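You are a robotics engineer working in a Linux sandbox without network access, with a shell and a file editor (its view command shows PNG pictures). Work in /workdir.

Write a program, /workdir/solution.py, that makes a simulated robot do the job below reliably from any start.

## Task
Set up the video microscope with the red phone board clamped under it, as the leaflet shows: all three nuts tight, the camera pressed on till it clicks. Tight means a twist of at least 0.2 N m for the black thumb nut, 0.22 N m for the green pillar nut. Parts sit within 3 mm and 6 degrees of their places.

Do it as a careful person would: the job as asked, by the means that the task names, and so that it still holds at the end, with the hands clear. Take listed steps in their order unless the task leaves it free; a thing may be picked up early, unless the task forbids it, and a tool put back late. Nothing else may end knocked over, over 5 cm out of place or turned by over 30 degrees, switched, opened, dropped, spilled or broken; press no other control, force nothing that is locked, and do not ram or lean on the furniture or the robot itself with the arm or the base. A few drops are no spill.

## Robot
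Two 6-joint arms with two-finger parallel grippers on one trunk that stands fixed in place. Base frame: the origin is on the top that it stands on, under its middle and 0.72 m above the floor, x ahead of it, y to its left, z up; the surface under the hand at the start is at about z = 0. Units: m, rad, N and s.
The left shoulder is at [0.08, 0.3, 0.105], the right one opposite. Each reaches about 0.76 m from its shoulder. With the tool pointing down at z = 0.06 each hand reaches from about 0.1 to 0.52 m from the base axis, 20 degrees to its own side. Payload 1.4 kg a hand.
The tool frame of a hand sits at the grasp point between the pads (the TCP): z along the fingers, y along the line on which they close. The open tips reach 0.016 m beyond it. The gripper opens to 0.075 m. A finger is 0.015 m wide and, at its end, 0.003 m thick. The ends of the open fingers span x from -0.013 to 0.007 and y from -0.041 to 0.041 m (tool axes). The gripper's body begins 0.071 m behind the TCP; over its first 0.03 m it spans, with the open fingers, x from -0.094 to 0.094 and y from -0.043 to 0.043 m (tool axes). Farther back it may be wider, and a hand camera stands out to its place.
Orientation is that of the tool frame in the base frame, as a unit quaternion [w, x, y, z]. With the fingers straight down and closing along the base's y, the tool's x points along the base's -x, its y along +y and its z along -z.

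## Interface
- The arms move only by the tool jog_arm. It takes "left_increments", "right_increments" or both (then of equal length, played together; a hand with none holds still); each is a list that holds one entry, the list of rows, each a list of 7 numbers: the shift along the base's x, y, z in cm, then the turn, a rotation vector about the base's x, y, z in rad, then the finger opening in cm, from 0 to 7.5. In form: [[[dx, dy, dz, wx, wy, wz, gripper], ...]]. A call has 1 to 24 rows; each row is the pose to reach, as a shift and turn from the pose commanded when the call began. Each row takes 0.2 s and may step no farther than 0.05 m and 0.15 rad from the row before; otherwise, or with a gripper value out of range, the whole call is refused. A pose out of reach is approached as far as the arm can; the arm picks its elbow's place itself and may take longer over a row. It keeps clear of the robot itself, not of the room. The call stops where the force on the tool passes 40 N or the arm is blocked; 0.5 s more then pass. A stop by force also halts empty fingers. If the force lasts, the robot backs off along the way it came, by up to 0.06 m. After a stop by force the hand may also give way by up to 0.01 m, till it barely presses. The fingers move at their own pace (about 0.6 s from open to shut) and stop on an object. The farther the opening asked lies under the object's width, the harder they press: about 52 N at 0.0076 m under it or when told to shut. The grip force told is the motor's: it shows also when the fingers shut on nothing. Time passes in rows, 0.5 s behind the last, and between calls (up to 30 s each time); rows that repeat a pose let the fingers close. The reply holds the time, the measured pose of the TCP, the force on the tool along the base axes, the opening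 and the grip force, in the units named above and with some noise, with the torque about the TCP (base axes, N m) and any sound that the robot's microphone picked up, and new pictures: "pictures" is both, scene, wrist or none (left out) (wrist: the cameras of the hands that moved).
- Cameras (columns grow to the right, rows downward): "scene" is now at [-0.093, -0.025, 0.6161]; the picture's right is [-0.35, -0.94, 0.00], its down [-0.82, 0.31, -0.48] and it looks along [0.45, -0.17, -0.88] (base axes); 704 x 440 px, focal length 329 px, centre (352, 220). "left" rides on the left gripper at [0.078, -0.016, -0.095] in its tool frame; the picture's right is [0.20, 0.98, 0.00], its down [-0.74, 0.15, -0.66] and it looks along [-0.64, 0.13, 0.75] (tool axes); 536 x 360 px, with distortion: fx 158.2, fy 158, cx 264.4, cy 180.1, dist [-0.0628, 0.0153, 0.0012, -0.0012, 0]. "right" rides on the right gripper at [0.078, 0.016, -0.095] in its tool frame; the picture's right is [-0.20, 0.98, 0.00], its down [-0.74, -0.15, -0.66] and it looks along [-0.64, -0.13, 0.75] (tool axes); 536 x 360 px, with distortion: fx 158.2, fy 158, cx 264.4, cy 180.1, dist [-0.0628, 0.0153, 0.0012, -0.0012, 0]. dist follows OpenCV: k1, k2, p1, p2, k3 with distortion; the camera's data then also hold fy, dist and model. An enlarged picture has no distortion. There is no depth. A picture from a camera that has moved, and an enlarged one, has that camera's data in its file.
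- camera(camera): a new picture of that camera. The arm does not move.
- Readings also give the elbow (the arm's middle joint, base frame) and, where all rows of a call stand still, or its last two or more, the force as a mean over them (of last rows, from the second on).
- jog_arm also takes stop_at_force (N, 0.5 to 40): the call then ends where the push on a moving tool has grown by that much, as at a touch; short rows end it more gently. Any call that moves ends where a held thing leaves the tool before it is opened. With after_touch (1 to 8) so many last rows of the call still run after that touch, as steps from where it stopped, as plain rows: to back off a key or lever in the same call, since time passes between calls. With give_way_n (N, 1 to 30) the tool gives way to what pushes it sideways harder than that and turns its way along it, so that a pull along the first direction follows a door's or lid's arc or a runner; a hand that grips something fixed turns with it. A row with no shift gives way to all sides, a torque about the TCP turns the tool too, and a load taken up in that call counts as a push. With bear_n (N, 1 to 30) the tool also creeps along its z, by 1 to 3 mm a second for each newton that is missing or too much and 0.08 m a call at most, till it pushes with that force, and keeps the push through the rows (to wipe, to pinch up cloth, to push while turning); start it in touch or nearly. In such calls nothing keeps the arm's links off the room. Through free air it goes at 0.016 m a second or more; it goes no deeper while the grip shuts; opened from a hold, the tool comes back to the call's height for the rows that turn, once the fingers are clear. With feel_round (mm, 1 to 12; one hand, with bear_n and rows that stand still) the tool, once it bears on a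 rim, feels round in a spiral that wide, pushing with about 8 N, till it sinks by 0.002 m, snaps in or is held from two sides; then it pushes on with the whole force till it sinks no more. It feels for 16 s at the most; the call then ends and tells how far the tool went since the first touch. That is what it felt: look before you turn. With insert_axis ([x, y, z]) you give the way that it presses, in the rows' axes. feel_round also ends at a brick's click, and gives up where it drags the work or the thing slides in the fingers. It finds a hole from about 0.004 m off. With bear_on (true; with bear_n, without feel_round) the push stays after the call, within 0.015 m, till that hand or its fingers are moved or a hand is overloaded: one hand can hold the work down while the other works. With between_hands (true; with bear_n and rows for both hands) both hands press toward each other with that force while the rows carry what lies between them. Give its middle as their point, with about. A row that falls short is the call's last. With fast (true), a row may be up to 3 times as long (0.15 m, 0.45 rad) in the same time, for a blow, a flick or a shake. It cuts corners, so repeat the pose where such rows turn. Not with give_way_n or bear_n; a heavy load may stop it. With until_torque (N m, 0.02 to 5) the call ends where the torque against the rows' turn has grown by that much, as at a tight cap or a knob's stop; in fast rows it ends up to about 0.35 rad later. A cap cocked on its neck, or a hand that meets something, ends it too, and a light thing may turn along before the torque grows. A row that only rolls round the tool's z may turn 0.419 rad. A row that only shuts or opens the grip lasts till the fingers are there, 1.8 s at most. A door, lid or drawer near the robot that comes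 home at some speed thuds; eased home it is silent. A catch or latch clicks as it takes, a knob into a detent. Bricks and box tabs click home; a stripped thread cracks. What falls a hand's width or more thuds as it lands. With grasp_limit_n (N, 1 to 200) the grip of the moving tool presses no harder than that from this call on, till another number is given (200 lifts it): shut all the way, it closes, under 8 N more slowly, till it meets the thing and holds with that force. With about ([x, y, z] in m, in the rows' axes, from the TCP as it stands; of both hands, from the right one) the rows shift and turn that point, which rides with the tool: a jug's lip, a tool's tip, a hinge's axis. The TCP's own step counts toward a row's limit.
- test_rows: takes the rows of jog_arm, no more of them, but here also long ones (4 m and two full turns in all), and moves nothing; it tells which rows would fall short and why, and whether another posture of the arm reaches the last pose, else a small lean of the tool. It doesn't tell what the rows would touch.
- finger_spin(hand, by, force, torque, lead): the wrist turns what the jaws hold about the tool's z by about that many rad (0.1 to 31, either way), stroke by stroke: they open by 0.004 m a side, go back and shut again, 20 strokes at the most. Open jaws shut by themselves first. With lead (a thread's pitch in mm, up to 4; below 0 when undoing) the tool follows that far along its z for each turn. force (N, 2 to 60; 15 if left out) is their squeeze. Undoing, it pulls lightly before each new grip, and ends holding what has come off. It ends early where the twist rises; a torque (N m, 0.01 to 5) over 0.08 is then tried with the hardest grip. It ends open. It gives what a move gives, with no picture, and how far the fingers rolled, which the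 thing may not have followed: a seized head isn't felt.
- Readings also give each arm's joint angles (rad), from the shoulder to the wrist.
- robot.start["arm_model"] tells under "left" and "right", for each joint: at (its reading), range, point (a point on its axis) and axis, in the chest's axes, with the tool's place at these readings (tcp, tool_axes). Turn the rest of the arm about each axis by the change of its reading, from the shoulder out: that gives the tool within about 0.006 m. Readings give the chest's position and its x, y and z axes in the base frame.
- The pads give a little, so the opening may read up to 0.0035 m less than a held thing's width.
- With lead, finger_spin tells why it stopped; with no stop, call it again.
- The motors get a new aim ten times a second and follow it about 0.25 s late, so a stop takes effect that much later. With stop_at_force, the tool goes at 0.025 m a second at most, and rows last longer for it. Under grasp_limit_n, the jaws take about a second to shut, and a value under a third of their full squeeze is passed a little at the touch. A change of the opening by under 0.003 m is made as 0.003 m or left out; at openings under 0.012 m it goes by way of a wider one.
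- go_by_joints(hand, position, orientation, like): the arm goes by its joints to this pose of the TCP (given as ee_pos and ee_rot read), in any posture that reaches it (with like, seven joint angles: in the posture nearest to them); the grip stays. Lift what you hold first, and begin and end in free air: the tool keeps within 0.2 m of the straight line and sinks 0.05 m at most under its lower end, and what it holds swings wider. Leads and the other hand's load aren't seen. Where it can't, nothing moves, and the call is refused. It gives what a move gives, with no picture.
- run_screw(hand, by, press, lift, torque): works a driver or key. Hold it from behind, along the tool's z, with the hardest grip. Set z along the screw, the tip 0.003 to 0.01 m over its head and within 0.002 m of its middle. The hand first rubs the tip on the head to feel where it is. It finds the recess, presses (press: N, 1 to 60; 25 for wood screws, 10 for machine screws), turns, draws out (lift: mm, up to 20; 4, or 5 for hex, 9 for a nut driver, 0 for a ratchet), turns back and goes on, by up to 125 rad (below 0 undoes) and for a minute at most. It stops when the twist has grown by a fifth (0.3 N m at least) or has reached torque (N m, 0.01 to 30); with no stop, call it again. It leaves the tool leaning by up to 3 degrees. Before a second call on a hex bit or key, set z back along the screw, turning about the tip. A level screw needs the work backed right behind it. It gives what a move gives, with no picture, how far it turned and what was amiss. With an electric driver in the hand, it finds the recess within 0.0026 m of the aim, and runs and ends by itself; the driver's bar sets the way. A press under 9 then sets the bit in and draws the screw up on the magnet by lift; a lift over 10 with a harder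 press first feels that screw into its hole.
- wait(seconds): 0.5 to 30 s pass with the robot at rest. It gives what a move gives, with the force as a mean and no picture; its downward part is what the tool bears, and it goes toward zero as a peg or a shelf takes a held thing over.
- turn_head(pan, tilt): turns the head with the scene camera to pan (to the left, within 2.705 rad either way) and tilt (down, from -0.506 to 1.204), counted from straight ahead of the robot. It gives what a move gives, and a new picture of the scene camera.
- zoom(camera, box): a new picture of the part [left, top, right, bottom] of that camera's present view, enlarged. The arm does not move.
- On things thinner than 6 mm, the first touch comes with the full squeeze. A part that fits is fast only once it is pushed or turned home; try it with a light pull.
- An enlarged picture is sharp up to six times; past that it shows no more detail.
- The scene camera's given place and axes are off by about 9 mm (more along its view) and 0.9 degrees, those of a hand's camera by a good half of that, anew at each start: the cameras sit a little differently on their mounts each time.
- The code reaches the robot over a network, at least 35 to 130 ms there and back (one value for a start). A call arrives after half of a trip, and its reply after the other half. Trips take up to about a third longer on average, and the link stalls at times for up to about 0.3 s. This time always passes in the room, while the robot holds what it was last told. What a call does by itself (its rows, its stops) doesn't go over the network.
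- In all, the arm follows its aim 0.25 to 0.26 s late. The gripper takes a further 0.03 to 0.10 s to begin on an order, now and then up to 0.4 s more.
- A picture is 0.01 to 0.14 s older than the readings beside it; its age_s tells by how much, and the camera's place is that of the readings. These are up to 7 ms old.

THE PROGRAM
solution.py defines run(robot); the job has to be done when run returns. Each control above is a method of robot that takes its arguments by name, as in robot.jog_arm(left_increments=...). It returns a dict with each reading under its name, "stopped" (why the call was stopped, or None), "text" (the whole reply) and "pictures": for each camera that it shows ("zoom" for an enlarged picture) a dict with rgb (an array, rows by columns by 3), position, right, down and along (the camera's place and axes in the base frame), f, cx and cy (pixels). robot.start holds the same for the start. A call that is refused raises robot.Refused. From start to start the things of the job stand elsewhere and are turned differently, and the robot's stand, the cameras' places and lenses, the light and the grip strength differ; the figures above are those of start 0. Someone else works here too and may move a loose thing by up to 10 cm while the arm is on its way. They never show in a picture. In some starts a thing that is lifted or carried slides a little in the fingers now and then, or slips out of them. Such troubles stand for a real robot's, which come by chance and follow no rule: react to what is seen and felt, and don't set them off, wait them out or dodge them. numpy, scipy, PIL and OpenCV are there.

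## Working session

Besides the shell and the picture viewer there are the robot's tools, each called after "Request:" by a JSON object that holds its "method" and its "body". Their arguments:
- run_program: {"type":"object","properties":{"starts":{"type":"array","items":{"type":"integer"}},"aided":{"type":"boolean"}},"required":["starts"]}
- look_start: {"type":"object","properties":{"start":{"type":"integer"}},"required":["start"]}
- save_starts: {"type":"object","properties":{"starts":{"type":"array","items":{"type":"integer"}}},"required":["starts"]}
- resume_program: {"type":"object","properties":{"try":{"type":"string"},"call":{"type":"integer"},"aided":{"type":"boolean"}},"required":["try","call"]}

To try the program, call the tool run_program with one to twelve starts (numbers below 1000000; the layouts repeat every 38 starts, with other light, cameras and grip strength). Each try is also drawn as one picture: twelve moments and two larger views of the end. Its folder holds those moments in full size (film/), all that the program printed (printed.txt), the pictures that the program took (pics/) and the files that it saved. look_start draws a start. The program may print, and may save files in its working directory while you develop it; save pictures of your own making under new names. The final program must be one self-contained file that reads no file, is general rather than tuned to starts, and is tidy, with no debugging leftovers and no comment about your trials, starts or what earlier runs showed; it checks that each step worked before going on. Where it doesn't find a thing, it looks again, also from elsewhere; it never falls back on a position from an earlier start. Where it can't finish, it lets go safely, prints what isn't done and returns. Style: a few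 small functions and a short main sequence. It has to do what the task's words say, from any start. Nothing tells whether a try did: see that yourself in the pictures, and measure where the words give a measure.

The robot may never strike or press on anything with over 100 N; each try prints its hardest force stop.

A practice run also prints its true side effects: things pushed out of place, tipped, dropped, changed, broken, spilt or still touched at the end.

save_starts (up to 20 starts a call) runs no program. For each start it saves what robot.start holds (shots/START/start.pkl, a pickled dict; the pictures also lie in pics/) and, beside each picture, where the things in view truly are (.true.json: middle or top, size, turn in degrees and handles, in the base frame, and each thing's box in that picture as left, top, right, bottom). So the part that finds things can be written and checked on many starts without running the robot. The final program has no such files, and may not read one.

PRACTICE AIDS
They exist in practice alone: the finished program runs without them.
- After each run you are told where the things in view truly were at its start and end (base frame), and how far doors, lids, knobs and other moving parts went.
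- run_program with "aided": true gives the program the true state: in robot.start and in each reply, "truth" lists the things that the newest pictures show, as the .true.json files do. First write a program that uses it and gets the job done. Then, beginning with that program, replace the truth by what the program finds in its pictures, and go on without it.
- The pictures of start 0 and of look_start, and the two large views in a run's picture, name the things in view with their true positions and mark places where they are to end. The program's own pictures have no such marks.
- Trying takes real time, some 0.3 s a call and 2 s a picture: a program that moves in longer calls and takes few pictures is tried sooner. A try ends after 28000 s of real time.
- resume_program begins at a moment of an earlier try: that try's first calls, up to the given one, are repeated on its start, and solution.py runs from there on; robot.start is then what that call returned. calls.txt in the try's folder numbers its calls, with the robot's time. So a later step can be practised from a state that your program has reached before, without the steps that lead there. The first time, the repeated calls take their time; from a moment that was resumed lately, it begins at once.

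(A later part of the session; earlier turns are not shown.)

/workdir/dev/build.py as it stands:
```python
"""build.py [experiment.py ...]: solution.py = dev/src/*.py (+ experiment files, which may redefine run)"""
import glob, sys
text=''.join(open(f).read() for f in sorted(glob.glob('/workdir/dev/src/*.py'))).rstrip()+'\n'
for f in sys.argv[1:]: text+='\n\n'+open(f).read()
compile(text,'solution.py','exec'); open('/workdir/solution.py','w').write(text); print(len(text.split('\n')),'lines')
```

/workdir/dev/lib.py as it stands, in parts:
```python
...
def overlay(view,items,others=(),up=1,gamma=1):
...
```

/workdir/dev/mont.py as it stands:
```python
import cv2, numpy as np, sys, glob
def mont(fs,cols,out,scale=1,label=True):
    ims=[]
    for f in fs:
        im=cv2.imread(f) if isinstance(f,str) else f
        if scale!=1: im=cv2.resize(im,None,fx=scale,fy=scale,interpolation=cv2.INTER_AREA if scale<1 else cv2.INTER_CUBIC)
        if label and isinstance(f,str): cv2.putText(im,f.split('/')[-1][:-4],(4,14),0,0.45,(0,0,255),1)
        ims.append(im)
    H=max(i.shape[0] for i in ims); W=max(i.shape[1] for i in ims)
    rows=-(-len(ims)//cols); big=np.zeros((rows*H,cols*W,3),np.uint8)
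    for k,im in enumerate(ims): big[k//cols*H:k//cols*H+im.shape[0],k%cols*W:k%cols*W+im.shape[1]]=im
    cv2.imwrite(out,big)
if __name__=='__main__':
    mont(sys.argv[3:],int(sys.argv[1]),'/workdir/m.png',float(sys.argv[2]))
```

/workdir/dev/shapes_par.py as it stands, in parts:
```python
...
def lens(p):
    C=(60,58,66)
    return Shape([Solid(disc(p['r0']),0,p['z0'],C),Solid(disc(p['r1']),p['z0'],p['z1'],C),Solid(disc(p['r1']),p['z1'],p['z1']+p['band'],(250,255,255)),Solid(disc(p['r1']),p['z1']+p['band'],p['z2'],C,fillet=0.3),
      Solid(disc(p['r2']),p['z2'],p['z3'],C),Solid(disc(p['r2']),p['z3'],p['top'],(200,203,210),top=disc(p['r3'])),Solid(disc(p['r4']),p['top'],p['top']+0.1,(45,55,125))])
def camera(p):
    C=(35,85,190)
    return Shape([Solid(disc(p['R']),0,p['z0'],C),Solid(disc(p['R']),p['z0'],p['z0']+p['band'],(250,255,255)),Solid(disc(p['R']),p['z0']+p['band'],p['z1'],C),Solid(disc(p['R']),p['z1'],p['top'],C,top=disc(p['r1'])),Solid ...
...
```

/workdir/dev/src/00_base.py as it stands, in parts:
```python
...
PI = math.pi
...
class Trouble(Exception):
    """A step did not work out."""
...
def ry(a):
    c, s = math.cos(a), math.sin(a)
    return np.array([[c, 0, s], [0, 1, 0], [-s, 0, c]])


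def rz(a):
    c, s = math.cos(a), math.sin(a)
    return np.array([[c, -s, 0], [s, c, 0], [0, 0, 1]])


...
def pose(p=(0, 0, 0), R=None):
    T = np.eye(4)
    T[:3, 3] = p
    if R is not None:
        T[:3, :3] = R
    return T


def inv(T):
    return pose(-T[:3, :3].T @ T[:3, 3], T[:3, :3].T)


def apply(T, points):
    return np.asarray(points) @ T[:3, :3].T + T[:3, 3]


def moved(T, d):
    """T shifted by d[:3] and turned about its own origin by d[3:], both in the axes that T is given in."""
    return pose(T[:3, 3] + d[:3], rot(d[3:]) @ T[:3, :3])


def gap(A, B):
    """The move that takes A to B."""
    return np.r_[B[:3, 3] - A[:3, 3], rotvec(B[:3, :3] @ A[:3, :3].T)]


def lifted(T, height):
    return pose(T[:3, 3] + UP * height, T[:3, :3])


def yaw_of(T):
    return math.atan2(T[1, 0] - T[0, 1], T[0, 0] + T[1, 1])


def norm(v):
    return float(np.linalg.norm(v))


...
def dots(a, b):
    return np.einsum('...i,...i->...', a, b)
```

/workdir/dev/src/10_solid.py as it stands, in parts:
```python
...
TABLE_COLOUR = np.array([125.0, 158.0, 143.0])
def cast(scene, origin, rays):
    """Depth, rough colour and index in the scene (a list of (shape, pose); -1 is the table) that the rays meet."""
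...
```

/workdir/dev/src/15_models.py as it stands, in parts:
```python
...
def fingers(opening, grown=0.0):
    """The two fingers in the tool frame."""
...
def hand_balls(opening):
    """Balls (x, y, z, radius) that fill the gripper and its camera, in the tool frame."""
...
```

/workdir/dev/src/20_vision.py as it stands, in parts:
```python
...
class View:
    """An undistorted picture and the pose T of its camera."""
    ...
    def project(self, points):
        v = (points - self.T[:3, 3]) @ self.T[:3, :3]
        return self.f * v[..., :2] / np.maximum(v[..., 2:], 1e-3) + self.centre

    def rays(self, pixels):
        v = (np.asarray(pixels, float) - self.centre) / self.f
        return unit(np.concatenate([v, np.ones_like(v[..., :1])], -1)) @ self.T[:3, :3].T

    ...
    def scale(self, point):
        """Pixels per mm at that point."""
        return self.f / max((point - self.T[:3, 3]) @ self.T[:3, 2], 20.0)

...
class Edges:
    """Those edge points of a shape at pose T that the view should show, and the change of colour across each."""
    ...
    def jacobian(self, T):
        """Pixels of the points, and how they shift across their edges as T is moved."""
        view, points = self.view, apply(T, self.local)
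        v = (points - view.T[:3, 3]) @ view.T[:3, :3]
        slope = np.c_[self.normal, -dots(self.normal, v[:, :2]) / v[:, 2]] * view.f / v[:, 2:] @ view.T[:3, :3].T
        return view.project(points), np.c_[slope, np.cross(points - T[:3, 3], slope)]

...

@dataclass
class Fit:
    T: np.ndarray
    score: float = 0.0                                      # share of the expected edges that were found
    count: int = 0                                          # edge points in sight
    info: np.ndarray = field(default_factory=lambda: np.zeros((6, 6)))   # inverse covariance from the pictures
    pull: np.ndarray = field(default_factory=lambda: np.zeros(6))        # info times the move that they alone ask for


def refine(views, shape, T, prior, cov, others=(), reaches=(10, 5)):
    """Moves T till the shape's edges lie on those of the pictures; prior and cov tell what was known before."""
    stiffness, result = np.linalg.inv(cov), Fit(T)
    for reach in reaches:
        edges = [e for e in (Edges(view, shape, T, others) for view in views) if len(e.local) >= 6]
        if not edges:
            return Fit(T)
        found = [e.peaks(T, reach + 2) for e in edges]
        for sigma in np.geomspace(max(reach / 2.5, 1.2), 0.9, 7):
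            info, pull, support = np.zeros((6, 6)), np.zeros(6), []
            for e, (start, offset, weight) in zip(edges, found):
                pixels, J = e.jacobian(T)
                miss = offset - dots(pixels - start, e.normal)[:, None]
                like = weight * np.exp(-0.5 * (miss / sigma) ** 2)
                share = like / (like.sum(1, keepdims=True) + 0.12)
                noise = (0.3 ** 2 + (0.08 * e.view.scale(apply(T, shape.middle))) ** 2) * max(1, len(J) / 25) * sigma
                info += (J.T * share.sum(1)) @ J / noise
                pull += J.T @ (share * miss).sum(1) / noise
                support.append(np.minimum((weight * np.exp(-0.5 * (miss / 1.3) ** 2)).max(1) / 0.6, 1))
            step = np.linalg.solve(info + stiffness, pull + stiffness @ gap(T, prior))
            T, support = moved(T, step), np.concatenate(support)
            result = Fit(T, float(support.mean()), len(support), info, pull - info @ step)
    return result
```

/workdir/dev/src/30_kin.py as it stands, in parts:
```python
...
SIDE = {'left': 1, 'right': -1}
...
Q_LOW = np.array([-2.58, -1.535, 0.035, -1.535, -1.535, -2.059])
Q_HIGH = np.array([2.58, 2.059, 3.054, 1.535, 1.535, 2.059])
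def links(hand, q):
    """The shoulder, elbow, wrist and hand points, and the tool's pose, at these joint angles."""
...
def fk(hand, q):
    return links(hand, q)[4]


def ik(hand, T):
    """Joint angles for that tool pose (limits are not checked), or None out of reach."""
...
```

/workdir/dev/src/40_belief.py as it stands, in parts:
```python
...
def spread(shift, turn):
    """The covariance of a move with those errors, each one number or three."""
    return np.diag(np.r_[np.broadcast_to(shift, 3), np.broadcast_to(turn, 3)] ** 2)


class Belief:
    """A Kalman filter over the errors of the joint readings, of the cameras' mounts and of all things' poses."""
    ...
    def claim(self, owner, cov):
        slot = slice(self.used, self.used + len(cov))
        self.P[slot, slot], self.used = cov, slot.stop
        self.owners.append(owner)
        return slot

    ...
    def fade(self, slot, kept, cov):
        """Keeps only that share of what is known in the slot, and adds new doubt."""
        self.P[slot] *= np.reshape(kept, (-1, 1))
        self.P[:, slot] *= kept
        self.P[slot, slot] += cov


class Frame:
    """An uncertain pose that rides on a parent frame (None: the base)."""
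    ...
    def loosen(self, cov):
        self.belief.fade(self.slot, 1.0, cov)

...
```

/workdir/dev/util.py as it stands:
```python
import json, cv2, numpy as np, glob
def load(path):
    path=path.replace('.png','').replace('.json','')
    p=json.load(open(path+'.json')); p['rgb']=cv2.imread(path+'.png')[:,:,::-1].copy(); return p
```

View /workdir/m.png

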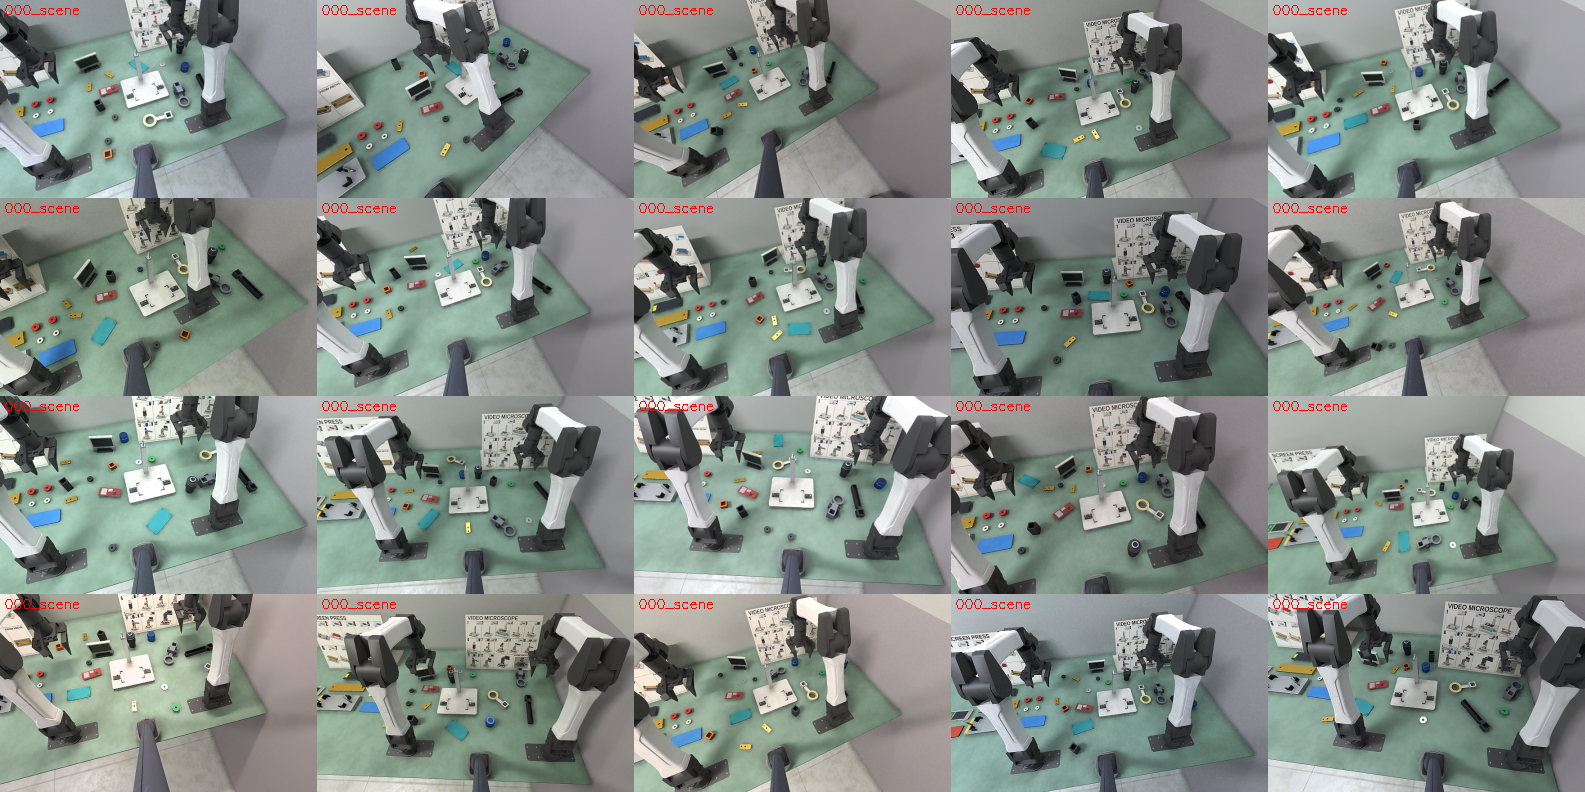

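```bash
cd /workdir && cat > dev/src/50_arm.py <<'E'
# ---------------------------------------------------------------- arms and cameras

JOINT_ERROR = np.array([0.015, 0.015, 0.018, 0.035, 0.035, 0.05])     # how far the joints may be from their readings
JOINT_PLAY = np.array([0.004, 0.002, 0.002, 0.003, 0.003, 0.004])     # and how far that changes from move to move
PARKED = np.array([0.0, -0.8, 1.3, 1.3, 0.0, 0.0])
WIDE_OPEN = 75.0


class Stopped(Trouble):
    """A move ended before its last row."""


class Arm:
    """One arm. Its poses and joint angles are true ones, as far as they are known, not those that it reads."""

    def __init__(self, robot, belief, hand):
        self.robot, self.belief, self.hand = robot, belief, hand
        self.errors, self.slot = np.zeros(12), belief.claim(self, np.diag(np.r_[JOINT_ERROR, JOINT_PLAY] ** 2))
        self.read(robot.start)
        self.aim, self.opening, self.held = self.reading, WIDE_OPEN, None
        self.camera = Camera(robot, belief, hand, self, spread(4.5, 0.006))

    def read(self, reply):
        j, mirror = reply[self.hand + '_joint angles'], -SIDE[self.hand]
        q = np.array([mirror * j[0], j[1], j[3], j[4], mirror * (j[5] - PI / 2), mirror * j[6]])
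        J, miss = jacobian(self.hand, q)[:3], 1000 * np.array(reply[self.hand + '_ee_pos']) - fk(self.hand, q)[:3, 3]
        self.reading = q + J.T @ np.linalg.solve(J @ J.T + np.eye(3) * 200 ** 2, miss)
        self.width, self.squeeze = 1000 * reply[self.hand + '_width'], reply[self.hand + '_grasp_force']
        self.force = np.array(reply.get(self.hand + '_mean force', reply[self.hand + '_ft_force']))
        self.torque = np.array(reply[self.hand + '_torque'])

    @property
    def offset(self):
        return self.errors[:6] + self.errors[6:]

    @property
    def q(self):
        return self.reading + self.offset

    @property
    def T(self):
        return fk(self.hand, self.q)

    @property
    def aimed(self):
        """Where the tool would come to rest if nothing held it back."""
        return fk(self.hand, self.aim + self.offset)

    def nudge(self, change):
        self.errors = self.errors + change

    def slope(self):
        H = np.zeros((6, Belief.SIZE))
        H[:, self.slot] = np.tile(jacobian(self.hand, self.q), 2)
        return H

    def leeway(self, q):
        """How far the joints are from their ends."""
        return min((q - self.offset - Q_LOW).min(), (Q_HIGH - q + self.offset).min())

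    def solve(self, T, margin=0.02):
        q = ik(self.hand, T)
        return q if q is not None and self.leeway(q) > margin and q[2] > 0.45 else None

    def take(self, reply):
        """Takes in the readings after a move."""
        before = self.reading
        self.read(reply)
        kept = 0.9 * np.exp(-np.abs(self.reading - before) / 0.04)
        self.errors[6:] *= kept
        self.belief.fade(slice(self.slot.start + 6, self.slot.stop), kept, np.diag(JOINT_PLAY ** 2 * (1 - kept ** 2)))

    def send(self, path, **options):
        """Runs through these joint angles, one row each."""
        for start in range(0, len(path), 24):
            aims, begin = [q - self.offset for q in path[start:start + 24]], fk(self.hand, self.aim)
            rows = [[*map(float, gap(begin, fk(self.hand, q)) * (0.1, 0.1, 0.1, 1, 1, 1)), self.opening / 10] for q in aims]
            reply = self.robot.jog_arm(**{self.hand + '_increments': [rows]}, **options)
            self.take(reply)
            self.aim = aims[-1]
            if reply['stopped'] or 'out of reach' in reply['text']:
                self.aim = self.reading
                raise Stopped(reply['stopped'] or 'a pose was out of reach')

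    def along(self, T, step=25.0, turn=0.1, start=None):
        """Joint angles on the straight line to T."""
        start = self.aimed if start is None else start
        way = gap(start, T)
        count = int(max(norm(way[:3]) / step, norm(way[3:]) / turn)) + 1
        path = [self.solve(moved(start, way * (k + 1) / count), -0.01) for k in range(count)]
        if any(q is None for q in path):
            raise Trouble('a pose is out of reach')
        return path

    def line(self, T, step=25.0, **options):
        self.send(self.along(T, step), **options)

    def swing(self, q):
        """Goes straight in joint angles."""
        self.send(joint_steps(self.hand, self.aim + self.offset, q, 36.0, 0.13)[1:])

    def settle(self, T, step=12.0):
        """Goes to T through free air and ends with a dying shake, so that friction leaves no error."""
        path = self.along(T, step)
        self.send(path + [path[-1] + shake for shake in (0.011, -0.009, 0.007, -0.005, 0.0035, -0.002, 0, 0)])
        lag = self.reading - self.aim
        self.aim = self.aim + lag * (0.4 if norm(gap(self.T, T)[:3]) < 1.2 else 0.9)

    def grip(self, opening, force=None):
        self.opening = opening
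        self.send([self.aim + self.offset] * (6 if force else 2), **({'grasp_limit_n': force} if force else {}))

    def bodies(self):
        """The arm as it stands, for hiding what lies behind it in a picture."""
        *points, T = links(self.hand, self.q)
        found = [(fingers(round(self.width), 1.5), T), (PALM, T), (FOOT, pose((60, 300 * SIDE[self.hand], 0)))]
        for a, b in zip(points[:2], points[1:3]):
            found.append((LINK, pose(a, rz(self.q[0]) @ ry(math.atan2((b - a) @ rz(self.q[0])[:, 0], b[2] - a[2])))))
        return found

    def balls(self, q, opening):
        """Balls that fill the arm at those joint angles: the upper arm's four first, then the forearm's five."""
        shoulder, elbow, wrist, _, T = links(self.hand, q)
        hand = hand_balls(round(opening))
        return np.r_[np.c_[np.r_[np.linspace(shoulder, elbow, 4), np.linspace(elbow, wrist, 6)[1:]], np.full(9, 44.0)],
                     np.c_[apply(T, hand[:, :3]), hand[:, 3]]]


def joint_steps(hand, a, b, step, turn):
    """Joint angles from a to b, close enough that the tool goes and turns no farther than that between two."""
    speeds = [jacobian(hand, a + (b - a) * share) @ (b - a) for share in (0, 0.25, 0.5, 0.75, 1)]
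    count = max(max(norm(v[:3]) / step, norm(v[3:]) / turn, np.abs(b - a).max() / 0.2) for v in speeds)
    return list(np.linspace(a, b, int(count) + 2))


class Camera(Frame):
    def __init__(self, robot, belief, name, parent, cov):
        self.robot, self.name, self.lens = robot, name, robot.start['pictures'][name]
        super().__init__(belief, parent, inv(parent.T) @ View(self.lens).told, cov)
        self.size = np.array(self.lens['rgb'].shape[1::-1])

    def pixels(self, points):
        """Where the points lie in its whole picture."""
        v = apply(inv(self.T), points)
        v = np.clip(v[:, :2] / np.maximum(v[:, 2:], 1.0), -2, 2)
        k1, k2 = self.lens['dist'][:2] if 'dist' in self.lens else (0, 0)
        r2 = dots(v, v)[:, None]
        return v * (1 + k1 * r2 + k2 * r2 ** 2) * self.lens['f'] + (self.lens['cx'], self.lens['cy'])

    def enlarge(self, corner, size):
        box = [int(round(v)) for v in (*corner, *(corner + size))]
        return self.robot.zoom(camera=self.name, box=box)['pictures']['zoom']

    def zoom(self, points, margin=8.0):
        """An enlarged picture of the points."""
        pixels = np.clip(self.pixels(points), 0, self.size)
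        lo, hi = pixels.min(0), pixels.max(0)
        margin *= self.lens['f'] / norm(np.mean(points, 0) - self.T[:3, 3])
        size = self.size * np.clip(((hi - lo + 2 * margin) / self.size).max(), 1 / 6, 0.8)
        return View(self.enlarge(np.clip((lo + hi - size) / 2, 0, self.size - size), size), self.T)

    def mosaic(self, points, times=3):
        """Its whole view enlarged, pieced together where the points lie and black elsewhere."""
        pixels, tile = self.pixels(points), self.size / times
        whole = dict(self.lens, f=self.lens['f'] * times, cx=self.lens['cx'] * times, cy=self.lens['cy'] * times,
                     rgb=np.zeros((*self.size[::-1] * times, 3), np.uint8))
        for cell in np.unique(pixels[((pixels > 0) & (pixels < self.size)).all(1)] // tile, axis=0):
            part = self.enlarge(np.clip(cell * tile - 2, 0, self.size - tile - 4), tile + 4)
            k = whole['f'] / part['f']
            M = np.array([[k, 0, whole['cx'] - 0.5 - k * (part['cx'] - 0.5)], [0, k, whole['cy'] - 0.5 - k * (part['cy'] - 0.5)]])
            cv2.warpAffine(np.ascontiguousarray(part['rgb']), M, whole['rgb'].shape[1::-1], whole['rgb'], borderMode=cv2.BORDER_TRANSPARENT)
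        return View(whole, self.T)


class Head(Camera):
    """The scene camera; it rides on the pose that the robot tells for it."""

    def __init__(self, robot, belief):
        neck = Frame(belief, None, View(robot.start['pictures']['scene']).told, spread(0, 0))
        super().__init__(robot, belief, 'scene', neck, spread(8.0, 0.012))

    def turn(self, pan, tilt=1.0):
        self.parent.local = View(self.robot.turn_head(pan=pan, tilt=tilt)['pictures']['scene']).told
        self.loosen(spread(0.2, 0.0005))

    def face(self, point):
        """Turns to the point, unless that is well in view."""
        if np.abs(self.pixels(point[None])[0] / self.size - 0.5).max() > 0.33:
            way = point - self.T[:3, 3]
            self.turn(math.atan2(way[1], way[0]), float(np.clip(math.atan2(-way[2], norm(way[:2])), 0.6, 1.15)))


E
cat > dev/exp/e12.py <<'E'
import pickle
def tool(p,yaw=0,tilt=0): return pose(p,rz(yaw)@ry(PI-tilt))
def run(robot):
    b=Belief(); arms=[Arm(robot,b,h) for h in SIDE]; head=Head(robot,b); out={'truth':list(robot.start.get('truth',[])),'views':[],'fingers':[]}
    for a in arms:
        p=a.T[:3,3]; path=[]; T=a.T
        for z,t in ((160,0),(200,0.2),(245,0.4),(290,0.6)):
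            U=tool((p[0],p[1],z),0,t); path+=a.along(U,start=T); T=U
        a.send(path)
        a.swing(PARKED)
    grid=np.array([(x,y,z) for x in range(-50,800,25) for y in range(-850,700,25) for z in (0,80)],float)
    for pan in (0.5,-0.6):
        head.turn(pan,1.0); v=head.mosaic(grid)
        out['views'].append(dict(rgb=cv2.imencode('.png',v.rgb.astype('u1'))[1],f=v.f,centre=v.centre,T=v.T,q=[a.q for a in arms]))
        r=robot.camera(camera='scene'); out['truth']+=r.get('truth',[])
    pickle.dump(out,open('log.pkl','wb'))
E
python3 dev/build.py dev/exp/e12.py
```

```text
809 lines
```

Request:
{"method": "run_program", "body": {"starts": [1], "aided": true}}

```text
start 1: the program crashed; ended at 0 s after 0 calls; force stops 0; side effects: none; picture: runs/012_start1/film.png
truly, at the start (base frame, m): teal board cradle middle [0.452, -0.403, 0.004], turned -176.0 degrees; red phone board middle [0.318, -0.167, 0.01], turned -110.0 degrees; gold board clamp middle [0.126, -0.103, 0.004], turned 113.0 degrees; gold board clamp middle [0.334, -0.021, 0.004], turned -34.0 degrees; long black spacer middle [0.657, -0.174, 0.028], turned 71.0 degrees; short orange spacer middle [0.52, -0.244, 0.01], turned 152.0 degrees; white ring lamp middle [0.395, -0.536, 0.011], turned -88.0 degrees; grey focus arm middle [0.292, -0.636, 0.02], turned -89.0 degrees; black zoom lens middle [0.246, -0.71, 0.043], turned 54.0 degrees; black monitor bracket middle [0.128, -0.461, 0.012], turned 78.0 degrees; thick silver washer middle [0.323, -0.757, 0.003], turned 152.0 degrees; small white monitor middle [0.421, -0.178, 0.043], turned -92.0 degrees; black thumb nut middle [0.102, -0.186, 0.008], turned 118.0 degrees; black thumb nut middle [0.231, -0.18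, 0.008], turned -85.0 degrees; blue microscope camera middle [0.404, -0.762, 0.02], turned -95.0 degrees; green pillar nut middle [0.408, -0.641, 0.008], turned 118.0 degrees
truly, at the end (base frame, m): teal board cradle middle [0.452, -0.403, 0.004], turned -176.0 degrees; red phone board middle [0.318, -0.167, 0.01], turned -110.0 degrees; gold board clamp middle [0.126, -0.103, 0.004], turned 113.0 degrees; gold board clamp middle [0.334, -0.021, 0.004], turned -34.0 degrees; long black spacer middle [0.657, -0.174, 0.028], turned 71.0 degrees; short orange spacer middle [0.52, -0.244, 0.01], turned 152.0 degrees; white ring lamp middle [0.395, -0.536, 0.011], turned -88.0 degrees; grey focus arm middle [0.292, -0.636, 0.02], turned -89.0 degrees; black zoom lens middle [0.246, -0.71, 0.043], turned 54.0 degrees; black monitor bracket middle [0.128, -0.461, 0.012], turned 78.0 degrees; thick silver washer middle [0.323, -0.757, 0.003], turned 152.0 degrees; small white monitor middle [0.421, -0.178, 0.043], turned -92.0 degrees; black thumb nut middle [0.102, -0.186, 0.008], turned 118.0 degrees; black thumb nut middle [0.231, -0.18, 0.008], turned -85.0 degrees; blue microscope camera middle [0.404, -0.762, 0.02], turned -95.0 degrees; green pillar nut middle [0.408, -0.641, 0.008], turned 118.0 degrees
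Traceback (most recent call last):
  File "solution.py", line 800, in run
    U=tool((p[0],p[1],z),0,t); path+=a.along(U,start=T); T=U
                                     ~~~~~~~^^^^^^^^^^^
  File "solution.py", line 692, in along
    raise Trouble('a pose is out of reach')
<run_path>.Trouble: a pose is out of reach
```

```bash
cd /workdir && cat > /tmp/a.py <<'E'
exec(open('/workdir/dev/lib.py').read())
def tool(p,yaw=0,tilt=0): return pose(p,rz(yaw)@ry(PI-tilt))
for t in (0,10,20,30,40,50,60):
    row=[]
    for r in (150,200,250,300,350,400,450,500,550,600,650):
        zs=[z for z in range(0,500,4) if (q:=ik('right',tool((60+r,-300,z),0,math.radians(t)))) is not None and (q>Q_LOW+0.02).all() and (q<Q_HIGH-0.02).all()]
        row.append(f'{min(zs)}-{max(zs)}' if zs else '-')
    print(t,*[f'{s:>8}' for s in row])
E
python3 /tmp/a.py
```

```text
0    0-164    0-172    0-172    0-160    0-140    0-104     0-44        -        -        -        -
10    0-188    0-204    0-212    0-208    0-192    0-168    0-124     0-44        -        -        -
20    0-220    0-244    0-252    0-252    0-244    0-224    0-192    0-132     0-28        -        -
30    0-260    0-284    0-296    0-300    0-296    0-280    0-248    0-200    0-128      0-8        -
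40    0-304    0-328    0-344    0-348    0-344    0-332    0-304    0-260    0-204    0-128        -
50   16-352    4-380    0-392    0-400    0-392    0-380    0-352    0-316    0-272    0-208    0-120
60  108-408   40-432   28-444    0-448    0-440    0-424    0-400    0-368    0-328    0-280    0-208
```

```bash
cd /workdir && sed -i 's/((160,0),(200,0.2),(245,0.4),(290,0.6))/((135,0.05),(175,0.2),(220,0.38),(290,0.65))/' dev/exp/e12.py && python3 dev/build.py dev/exp/e12.py
```

```text
809 lines
```

Request:
{"method": "run_program", "body": {"starts": [1], "aided": true}}

```text
start 1: the program ran to its end; ended at 15 s after 26 calls; force stops 0; side effects: none; picture: runs/013_start1/film.png
truly, at the start (base frame, m): teal board cradle middle [0.452, -0.403, 0.004], turned -176.0 degrees; red phone board middle [0.318, -0.167, 0.01], turned -110.0 degrees; gold board clamp middle [0.126, -0.103, 0.004], turned 113.0 degrees; gold board clamp middle [0.334, -0.021, 0.004], turned -34.0 degrees; long black spacer middle [0.657, -0.174, 0.028], turned 71.0 degrees; short orange spacer middle [0.52, -0.244, 0.01], turned 152.0 degrees; white ring lamp middle [0.395, -0.536, 0.011], turned -88.0 degrees; grey focus arm middle [0.292, -0.636, 0.02], turned -89.0 degrees; black zoom lens middle [0.246, -0.71, 0.043], turned 54.0 degrees; black monitor bracket middle [0.128, -0.461, 0.012], turned 78.0 degrees; thick silver washer middle [0.323, -0.757, 0.003], turned 152.0 degrees; small white monitor middle [0.421, -0.178, 0.043], turned -92.0 degrees; black thumb nut middle [0.102, -0.186, 0.008], turned 118.0 degrees; black thumb nut middle [0.231, -0.18, 0.008], turned -85.0 degrees; blue microscope camera middle [0.404, -0.762, 0.02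], turned -95.0 degrees; green pillar nut middle [0.408, -0.641, 0.008], turned 118.0 degrees
truly, at the end (base frame, m): teal board cradle middle [0.452, -0.403, 0.004], turned -176.0 degrees; red phone board middle [0.318, -0.167, 0.01], turned -110.0 degrees; gold board clamp middle [0.126, -0.103, 0.004], turned 113.0 degrees; gold board clamp middle [0.334, -0.021, 0.004], turned -34.0 degrees; long black spacer middle [0.657, -0.174, 0.028], turned 71.0 degrees; short orange spacer middle [0.52, -0.244, 0.01], turned 152.0 degrees; white ring lamp middle [0.395, -0.536, 0.011], turned -88.0 degrees; grey focus arm middle [0.292, -0.636, 0.02], turned -89.0 degrees; black zoom lens middle [0.246, -0.71, 0.043], turned 54.0 degrees; black monitor bracket middle [0.128, -0.461, 0.012], turned 78.0 degrees; thick silver washer middle [0.323, -0.757, 0.003], turned 152.0 degrees; small white monitor middle [0.421, -0.178, 0.043], turned -92.0 degrees; black thumb nut middle [0.102, -0.186, 0.008], turned 118.0 degrees; black thumb nut middle [0.231, -0.18, 0.008], turned -85.0 degrees; blue microscope camera middle [0.404, -0.762, 0.02], turned -95.0 degrees; green pillar nut middle [0.408, -0.641, 0.008], turned 118.0 degrees
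```

```bash
cd /workdir; cat > /tmp/a.py <<'E'
exec(open('/workdir/dev/lib.py').read())
o=pickle.load(open('runs/013_start1/log.pkl','rb'))
ims=[cv2.resize(cv2.imdecode(v['rgb'],1)[:,:,::-1],None,fx=.4,fy=.4,interpolation=cv2.INTER_AREA) for v in o['views']]
cv2.imwrite('m.png',np.hstack(ims))
E
python3 /tmp/a.py
```

```text
(no output)
```

View /workdir/m.png

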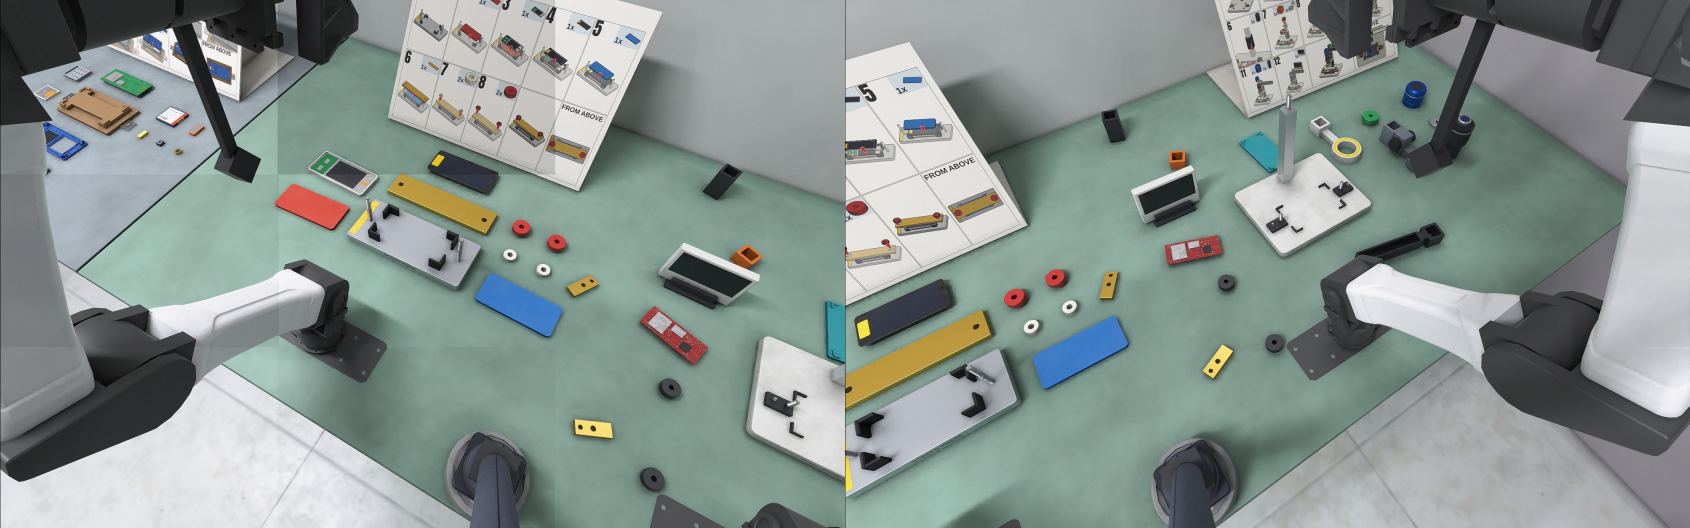

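```bash
cd /workdir
python3 - <<'E'
p='/workdir/dev/src/20_vision.py'; s=open(p).read()
i=s.index('@dataclass\nclass Fit')
s=s[:i]+'''@dataclass
class Fit:
    T: np.ndarray
    score: float = 0.0                                      # share of the expected edges that were found
    count: int = 0                                          # edge points in sight
    middle: np.ndarray = None                               # where those lie
    info: np.ndarray = None                                 # inverse covariance from the picture
    pull: np.ndarray = None                                 # info times the move that the picture alone asks for


def search_near(view, shape, T, cov, others):
    """The best pose on a grid over what cov allows round T, and the grid's step in pixels."""
    edges = Edges(view, shape, T, others, most=45)
    if len(edges.local) < 6:
        return T, 0.0
    root = np.linalg.cholesky(cov)
    _, sizes, ways = np.linalg.svd(edges.jacobian(T)[1] @ root / math.sqrt(len(edges.local)), full_matrices=False)
    step = 2.5
    while np.prod(2 * np.round(3.2 * sizes / step) + 1) > 4000:
        step *= 1.2
    grid = np.meshgrid(*[np.arange(-n, n + 1) * step / max(size, 1e-6) for size in sizes for n in [round(3.2 * size / step)]])
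    grid = np.stack(grid, -1).reshape(-1, 6)
    moves, points = grid @ ways @ root.T, apply(T, edges.local)[:, None]
    response = edges.response(view.project(points + moves[:, :3] + np.cross(moves[:, 3:], points - T[:3, 3])), 0.7 * step, round(step) / 2)
    best = np.argmax((response ** 2 / (1 + response ** 2)).mean(0) - 0.006 * dots(grid, grid))
    return moved(T, moves[best]), step


def refine(view, shape, T, prior, cov, others=(), reaches=(10, 5)):
    """Moves T till the shape's edges lie on those of the picture; prior and cov tell what was known before."""
    stiffness = np.linalg.inv(cov)
    for reach in reaches:
        edges = Edges(view, shape, T, others)
        if len(edges.local) < 6:
            return Fit(T)
        start, offset, weight = edges.peaks(T, reach + 2)
        noise = (0.3 ** 2 + (0.08 * view.scale(apply(T, edges.local.mean(0)))) ** 2) * max(1, len(start) / 25)
        for sigma in np.geomspace(max(reach / 2.5, 1.2), 0.9, 7):
            pixels, J = edges.jacobian(T)
            miss = offset - dots(pixels - start, edges.normal)[:, None]
            like = weight * np.exp(-0.5 * (miss / sigma) ** 2)
            share = like / (like.sum(1, keepdims=True) + 0.12) / (noise * sigma)
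            info, pull = (J.T * share.sum(1)) @ J, J.T @ (share * miss).sum(1)
            step = np.linalg.solve(info + stiffness, pull + stiffness @ gap(T, prior))
            T = moved(T, step)
    support = np.minimum((weight * np.exp(-0.5 * (miss / 1.3) ** 2)).max(1) / 0.6, 1)
    return Fit(T, float(support.mean()), len(support), apply(T, edges.local.mean(0)), info, pull - info @ step)


def locate(view, shape, T, cov, others):
    """Fits the shape to the picture, wherever cov allows it to be round T."""
    start, step = search_near(view, shape, T, cov, others)
    return refine(view, shape, start, T, cov, others, (round(2 * step) + 2, 5))


'''
open(p,'w').write(s)
p='/workdir/dev/src/50_arm.py'; s=open(p).read()
s=s.replace("PARKED = np.array([0.0, -0.8, 1.3, 1.3, 0.0, 0.0])","PARKED = np.array([0.0, -0.8, 1.3, 0.7, 0.0, 0.0])")
i=s.index('    def mosaic('); j=s.index('class Head')
s=s[:i].rstrip()+'\n\n\n'+s[j:]
s=s.replace('''        self.parent.local = View(self.robot.turn_head(pan=pan, tilt=tilt)['pictures']['scene']).told
        self.loosen(spread(0.2, 0.0005))
''','''        picture = self.robot.turn_head(pan=pan, tilt=tilt)['pictures']['scene']
        self.parent.local = View(picture).told
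        self.loosen(spread(0.2, 0.0005))
        return picture

    def mosaic(self, pan, points, times=3):
        """The whole view at that pan, pieced together from enlarged pictures where the points lie."""
        whole = self.turn(pan)
        plain = cv2.resize(np.ascontiguousarray(whole['rgb']), None, fx=times, fy=times)
        whole = dict(whole, rgb=plain.copy(), **{key: whole[key] * times for key in ('f', 'cx', 'cy')})
        pixels, tile = self.pixels(points), self.size / times
        for cell in np.unique(pixels[((pixels > 0) & (pixels < self.size)).all(1)] // tile, axis=0):
            part = self.enlarge(np.clip(cell * tile - 2, 0, self.size - tile - 4), tile + 4)
            k = whole['f'] / part['f']
            M = np.c_[np.eye(2) * k, [whole[c] - 0.5 - k * (part[c] - 0.5) for c in ('cx', 'cy')]]
            piece = cv2.warpAffine(np.dstack([part['rgb'], np.ones(part['rgb'].shape[:2])]), M, plain.shape[1::-1])
            filled = piece[..., 3] > 0.999
            exposure = plain[filled].mean(0) / piece[filled, :3].mean(0)
            whole['rgb'][filled] = np.minimum(piece[filled, :3] * exposure, 255)
        return View(whole, self.T)
''')
open(p,'w').write(s)
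E
cat > dev/src/25_search.py <<'E'
# ---------------------------------------------------------------- finding things by colour and outline

def tones(rgb):
    """Colours as two ratios and a brightness, all logarithmic."""
    v = np.log(np.asarray(rgb, np.float32) + 15)
    return np.stack([v[..., 0] - v[..., 1], v[..., 2] - v[..., 1], v.max(-1)], -1)


def likeness(seen, expected):
    """How well tones agree, from 0 to 1, allowing for shade and shine."""
    d = seen - expected
    width = 0.085 + 0.2 * np.hypot(expected[..., 0], expected[..., 1])
    return np.exp(-0.5 * ((d[..., 0] ** 2 + d[..., 1] ** 2) / width ** 2 + (d[..., 2] / 0.5) ** 2))


TABLE_GRID = np.array([(x, y, 0.0) for x in range(-60, 760, 20) for y in range(-900, 700, 20)])


class Survey:
    """A wide view of the table, and which of its pixels show the bare mat, the robot, or a thing already found."""

    def __init__(self, view, robot_bodies):
        self.view = view
        self.robot = np.zeros(view.rgb.shape[:2], bool)
        for shape, T in robot_bodies:
            for solid in shape.solids:
                self.robot |= self.outline(solid, T, 8)
        pixels = view.project(TABLE_GRID)
        colours = view.colours(pixels[view.inside(pixels)])
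        greenish = colours[likeness(tones(colours), tones(TABLE_COLOUR)) > 0.2]
        self.tones = tones(cv2.GaussianBlur(view.rgb, (0, 0), 1.0) * TABLE_COLOUR / np.median(greenish, axis=0))
        d = self.tones - tones(TABLE_COLOUR)
        self.mat = (np.hypot(d[..., 0], d[..., 1]) < 0.085) & (d[..., 2] > -0.9) & (d[..., 2] < 0.4)
        self.explained, self.covered = self.robot.copy(), np.zeros_like(self.robot)

    def outline(self, solid, T, margin):
        mask, corners = np.zeros(self.robot.shape, np.uint8), apply(T, solid.corners)
        corners = corners[(corners - self.view.T[:3, 3]) @ self.view.T[:3, 2] > 15]
        if len(corners):
            hull = cv2.convexHull(np.clip(self.view.project(corners), -20000, 20000).astype(np.int32))
            cv2.fillConvexPoly(mask, hull, 1)
            cv2.polylines(mask, [hull], True, 1, int(2 * margin * self.view.scale(corners.mean(0))) + 1)
        return mask > 0

    def explain(self, shape, T):
        for solid in shape.solids:
            mask = self.outline(solid, T, 4)
            self.covered |= mask
            self.explained[mask] |= likeness(self.tones[mask], tones(0.85 * solid.colour)) > 0.1

    def lookup(self, image, pixels):
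        at = np.clip(np.round(pixels).astype(int), 0, self.view.size - 1)
        return image[at[..., 1], at[..., 0]]

    def candidates(self, shape, T, most):
        """Places where about as much of the shape's colours shows as it would give, the likeliest first."""
        middle = apply(T, shape.middle)
        grid = np.stack(np.meshgrid(np.arange(-80, 800, 3.0), np.arange(-950, 750, 3.0), middle[2:]), -1)[:, :, 0]
        pixels = self.view.project(grid)
        seen = self.lookup(self.tones, pixels)
        like = np.max([likeness(seen, tones(0.85 * np.array(c))) for c in {tuple(s.colour) for s in shape.solids if s.radius > 0.4 * shape.radius}
                       | {tuple(shape.solids[0].colour)}], 0)
        like *= self.view.inside(pixels) & ~self.lookup(self.explained, pixels) & ~self.lookup(self.mat, pixels)
        size = shape.radius / 3
        strength = ndimage.gaussian_filter(like, 0.45 * size) - ndimage.gaussian_filter(like, 1.1 * size)
        strength *= ndimage.gaussian_filter(self.lookup(self.mat, pixels) * 1.0, 1.2 * size) > 0.15
        peaks = (strength == ndimage.maximum_filter(strength, int(size) + 3)) & (strength > 0.02)
        return grid[peaks][np.argsort(-strength[peaks])[:most]]

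    def agreement(self, shape, T, shifts):
        """How much the picture looks like the shape at T, for each of these level shifts."""
        view, middle = self.view, apply(T, shape.middle)
        corners, rim = view.project(apply(T, shape.corners)), 5 * view.scale(middle)
        lo, hi = corners.min(0) - rim, corners.max(0) + rim
        step = math.sqrt(np.prod(hi - lo) / 700)
        pixels = np.stack(np.meshgrid(np.arange(lo[0], hi[0], step), np.arange(lo[1], hi[1], step)), -1)
        _, colour, owner = cast([(shape, T)], view.T[:3, 3], view.rays(pixels.reshape(-1, 2)))
        inside = (owner == 0).reshape(pixels.shape[:2])
        distance, nearest = ndimage.distance_transform_edt(~inside, return_indices=True)
        used = distance <= max(rim / step, 1)
        expected, inside = tones(colour).reshape(*inside.shape, 3)[nearest[0], nearest[1]][used], inside[used]
        at = pixels[used] + (view.project(middle + shifts) - view.project(middle))[:, None]
        like = likeness(self.lookup(self.tones, at), expected) * ~self.lookup(self.mat, at)
        like = np.where(self.lookup(self.explained, at) | ~view.inside(at, 0), 0.25, like)
        return like[:, inside].mean(1) - 0.7 * like[:, ~inside].mean(1)

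    def find(self, shape, rest, symmetry, others, most=10):
        """The best fit of a shape that lies as rest says, turned any way, with its merit."""
        reach = np.linspace(-1, 1, 11) * max(0.3 * shape.radius, 9)
        shifts = np.array([(x, y, 0) for x in reach for y in reach])
        turns = np.arange(0, 2 * PI / symmetry, min(8 / shape.radius, 0.2))
        guesses = []
        for place in self.candidates(shape, rest, most):
            for turn in turns:
                T = pose(R=rz(turn)) @ rest
                T[:2, 3] += (place - apply(T, shape.middle))[:2]
                agreement = self.agreement(shape, T, shifts)
                guesses.append((agreement.max(), pose(shifts[agreement.argmax()]) @ T))
        best, tried = (0.0, None), []
        for _, T in sorted(guesses, key=lambda guess: -guess[0]):
            if len(tried) < 6 and all(norm(gap(T, U) * (1, 1, 1, 0, 0, 30)) > 14 for U in tried):
                tried.append(T)
                doubt = max(2.5, 0.04 * shape.radius)
                fit = locate(self.view, shape, T, spread((doubt, doubt, 2), (0.012, 0.012, 0.07 if len(turns) > 1 else 0.001)), others)
                merit = fit.score * self.agreement(shape, fit.T, np.zeros((1, 3)))[0] * (fit.count > 12)
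                best = max(best, (merit, fit), key=lambda found: found[0])
        return best


E
cat > dev/t_find.py <<'E'
exec(open('/workdir/dev/lib.py').read()); exec(open('/workdir/dev/truth.py').read())
import time
KIT={'stand':(STAND,0,1),'cradle':(CRADLE,0,2),'board':(BOARD,8,1),'short':(SHORT_SPACER,0,4),'camera':(CAMERA,0,99),'green':(PILLAR_NUT,0,99),'clamp':(CLAMP,0,1),'clamp2':(CLAMP,0,1),'lamp':(LAMP,0,1),'monitor':(MONITOR,4,1),'focus':(FOCUS_ARM,0,1),'bracket':(BRACKET,0,1),'lens':(LENS,0,99),'long':(LONG_SPACER,0,4),'nut':(THUMB_NUT,0,99),'nut2':(THUMB_NUT,0,99),'washer':(WASHER,0,99)}
class FakeArm(Arm):
    def __init__(s,hand,q): s.hand,s.reading,s.errors,s.width=hand,q,np.zeros(12),75
for run in sys.argv[1:]:
    o=pickle.load(open(run+'/log.pkl','rb')); S=[]
    for v in o['views']:
        V=View(dict(rgb=cv2.imdecode(v['rgb'],1),f=v['f'],cx=v['centre'][0]+.5,cy=v['centre'][1]+.5,position=[0,0,0],right=[1,0,0],down=[0,1,0],along=[0,0,1]),v['T'])
        bodies=[b for h,q in zip(SIDE,v['q']) for b in FakeArm(h,q).bodies()]+[(MAST,pose((-30,0,0)))]
        S.append(Survey(V,bodies))
    truth=[truth_pose(t) for t in o['truth'] if t['name'] in TRUTH]; found=[]
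    for name,(shape,z,sym) in KIT.items():
        t0=time.time(); res=[s.find(shape,pose((0,0,z)),sym,found+bodies) for s in S]; m,f=max(res,key=lambda r:r[0])
        if f is None: print(name,'none'); continue
        found.append((shape,f.T))
        if name=='monitor': found.append((HOLDER,lifted(f.T,-4)))
        for s in S:
            for it in found[-2:]: s.explain(*it)
        tt=[T for n,T in truth if n==name.rstrip('2')]; e=min((gap(T,f.T) for T in tt),key=lambda g:norm(g[:3])) if tt else np.r_[f.T[:3,3],0,0,yaw_of(f.T)]
        nxt=max(s.find(shape,pose((0,0,z)),sym,found+bodies)[0] for s in S) if name not in('clamp','nut') else 0
        print(f'{name:8} merit',np.round([r[0] for r in res],2),f'next {nxt:.2f} score {f.score:.2f} err',e[:3].round(0),round((math.degrees(e[5])+180/sym)%(360/sym)-180/sym),f'{time.time()-t0:.1f}s')
    ims=[]
    for s in S:
        im=overlay(s.view,found); im[s.robot]//=2; im[s.mat&~s.robot,0]=0; ims.append(cv2.resize(im,None,fx=.4,fy=.4,interpolation=cv2.INTER_AREA))
    cv2.imwrite('m.png',np.hstack(ims))
E
cat > dev/truth.py <<'E'
TRUTH={'teal board cradle':('cradle',90,(0,0)),'red phone board':('board',90,(0,0)),'gold board clamp':('clamp',-90,(0,-1.5)),'black thumb nut':('nut',0,(0,0)),'green pillar nut':('green',0,(0,0)),
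'thick silver washer':('washer',0,(0,0)),'long black spacer':('long',0,(0,0)),'short orange spacer':('short',0,(0,0)),'white ring lamp':('lamp',90,(-48.5,0)),'grey focus arm':('focus',90,(-47,0)),
'black monitor bracket':('bracket',90,(0,-64)),'black zoom lens':('lens',0,(0,0)),'blue microscope camera':('camera',0,(0,0)),'small white monitor':('monitor',90,(0,0)),'microscope base':('stand',90,(25,0))}
def truth_pose(t):
    n,dy,m=TRUTH[t['name']]; R=rz(math.radians(t['yaw']+dy)); p=1000*np.array(t['centre'],float); p[2]=1000*t['foot_top_z'][0]
    return n,pose(p-R@[m[0],m[1],0],R)
E
python3 dev/t_find.py runs/013_start1
```

```text
stand    merit [0.05 0.63] next 0.07 score 0.87 err [-2. -7.  8.] -1 22.0s
cradle   merit [0.33 0.69] next 0.11 score 0.96 err [  5. -13.   2.] -1 2.8s
board    merit [0.04 0.53] next 0.04 score 0.96 err [ 2. -9.  4.] 0 2.2s
short    merit [0.59 0.63] next 0.02 score 1.00 err [  7. -12.   2.] -1 1.7s
camera   merit [0.02 0.42] next 0.02 score 0.79 err [  2. -19.  -0.] 0 1.0s
green    merit [0.11 0.65] next 0.11 score 0.83 err [ -0. -15.   2.] -2 0.4s
clamp    merit [0.22 0.66] next 0.00 score 0.99 err [ 6. -8.  2.] -1 2.4s
clamp2   merit [0.22 0.33] next 0.22 score 0.80 err [ 2. -7.  3.] 0 4.5s
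lamp     merit [0.04 0.56] next 0.08 score 1.00 err [  2. -14.   2.] 0 15.1s
monitor  merit [0.21 0.6 ] next 0.21 score 1.00 err [  2. -10.   7.] -1 12.9s
focus    merit [0.07 0.25] next 0.07 score 0.56 err [ -0. -14.   2.] -1 15.5s
bracket  merit [0.06 0.07] next 0.07 score 0.25 err [ 154. -181.   -2.] -137 14.8s
lens     merit [0.04 0.28] next 0.04 score 0.82 err [  1. -21.  -4.] 1 1.6s
long     merit [0.17 0.38] next 0.25 score 0.96 err [ 21. -15.  -3.] -2 3.0s
nut      merit [0.17 0.56] next 0.00 score 0.99 err [ 2. -8.  3.] 1 0.4s
nut2     merit [0.17 0.29] next 0.17 score 0.99 err [ 2. -7.  1.] -2 0.9s
washer   merit [0.18 0.13] next 0.16 score 0.40 err [  1. 924.  -3.] 1 0.8s
```

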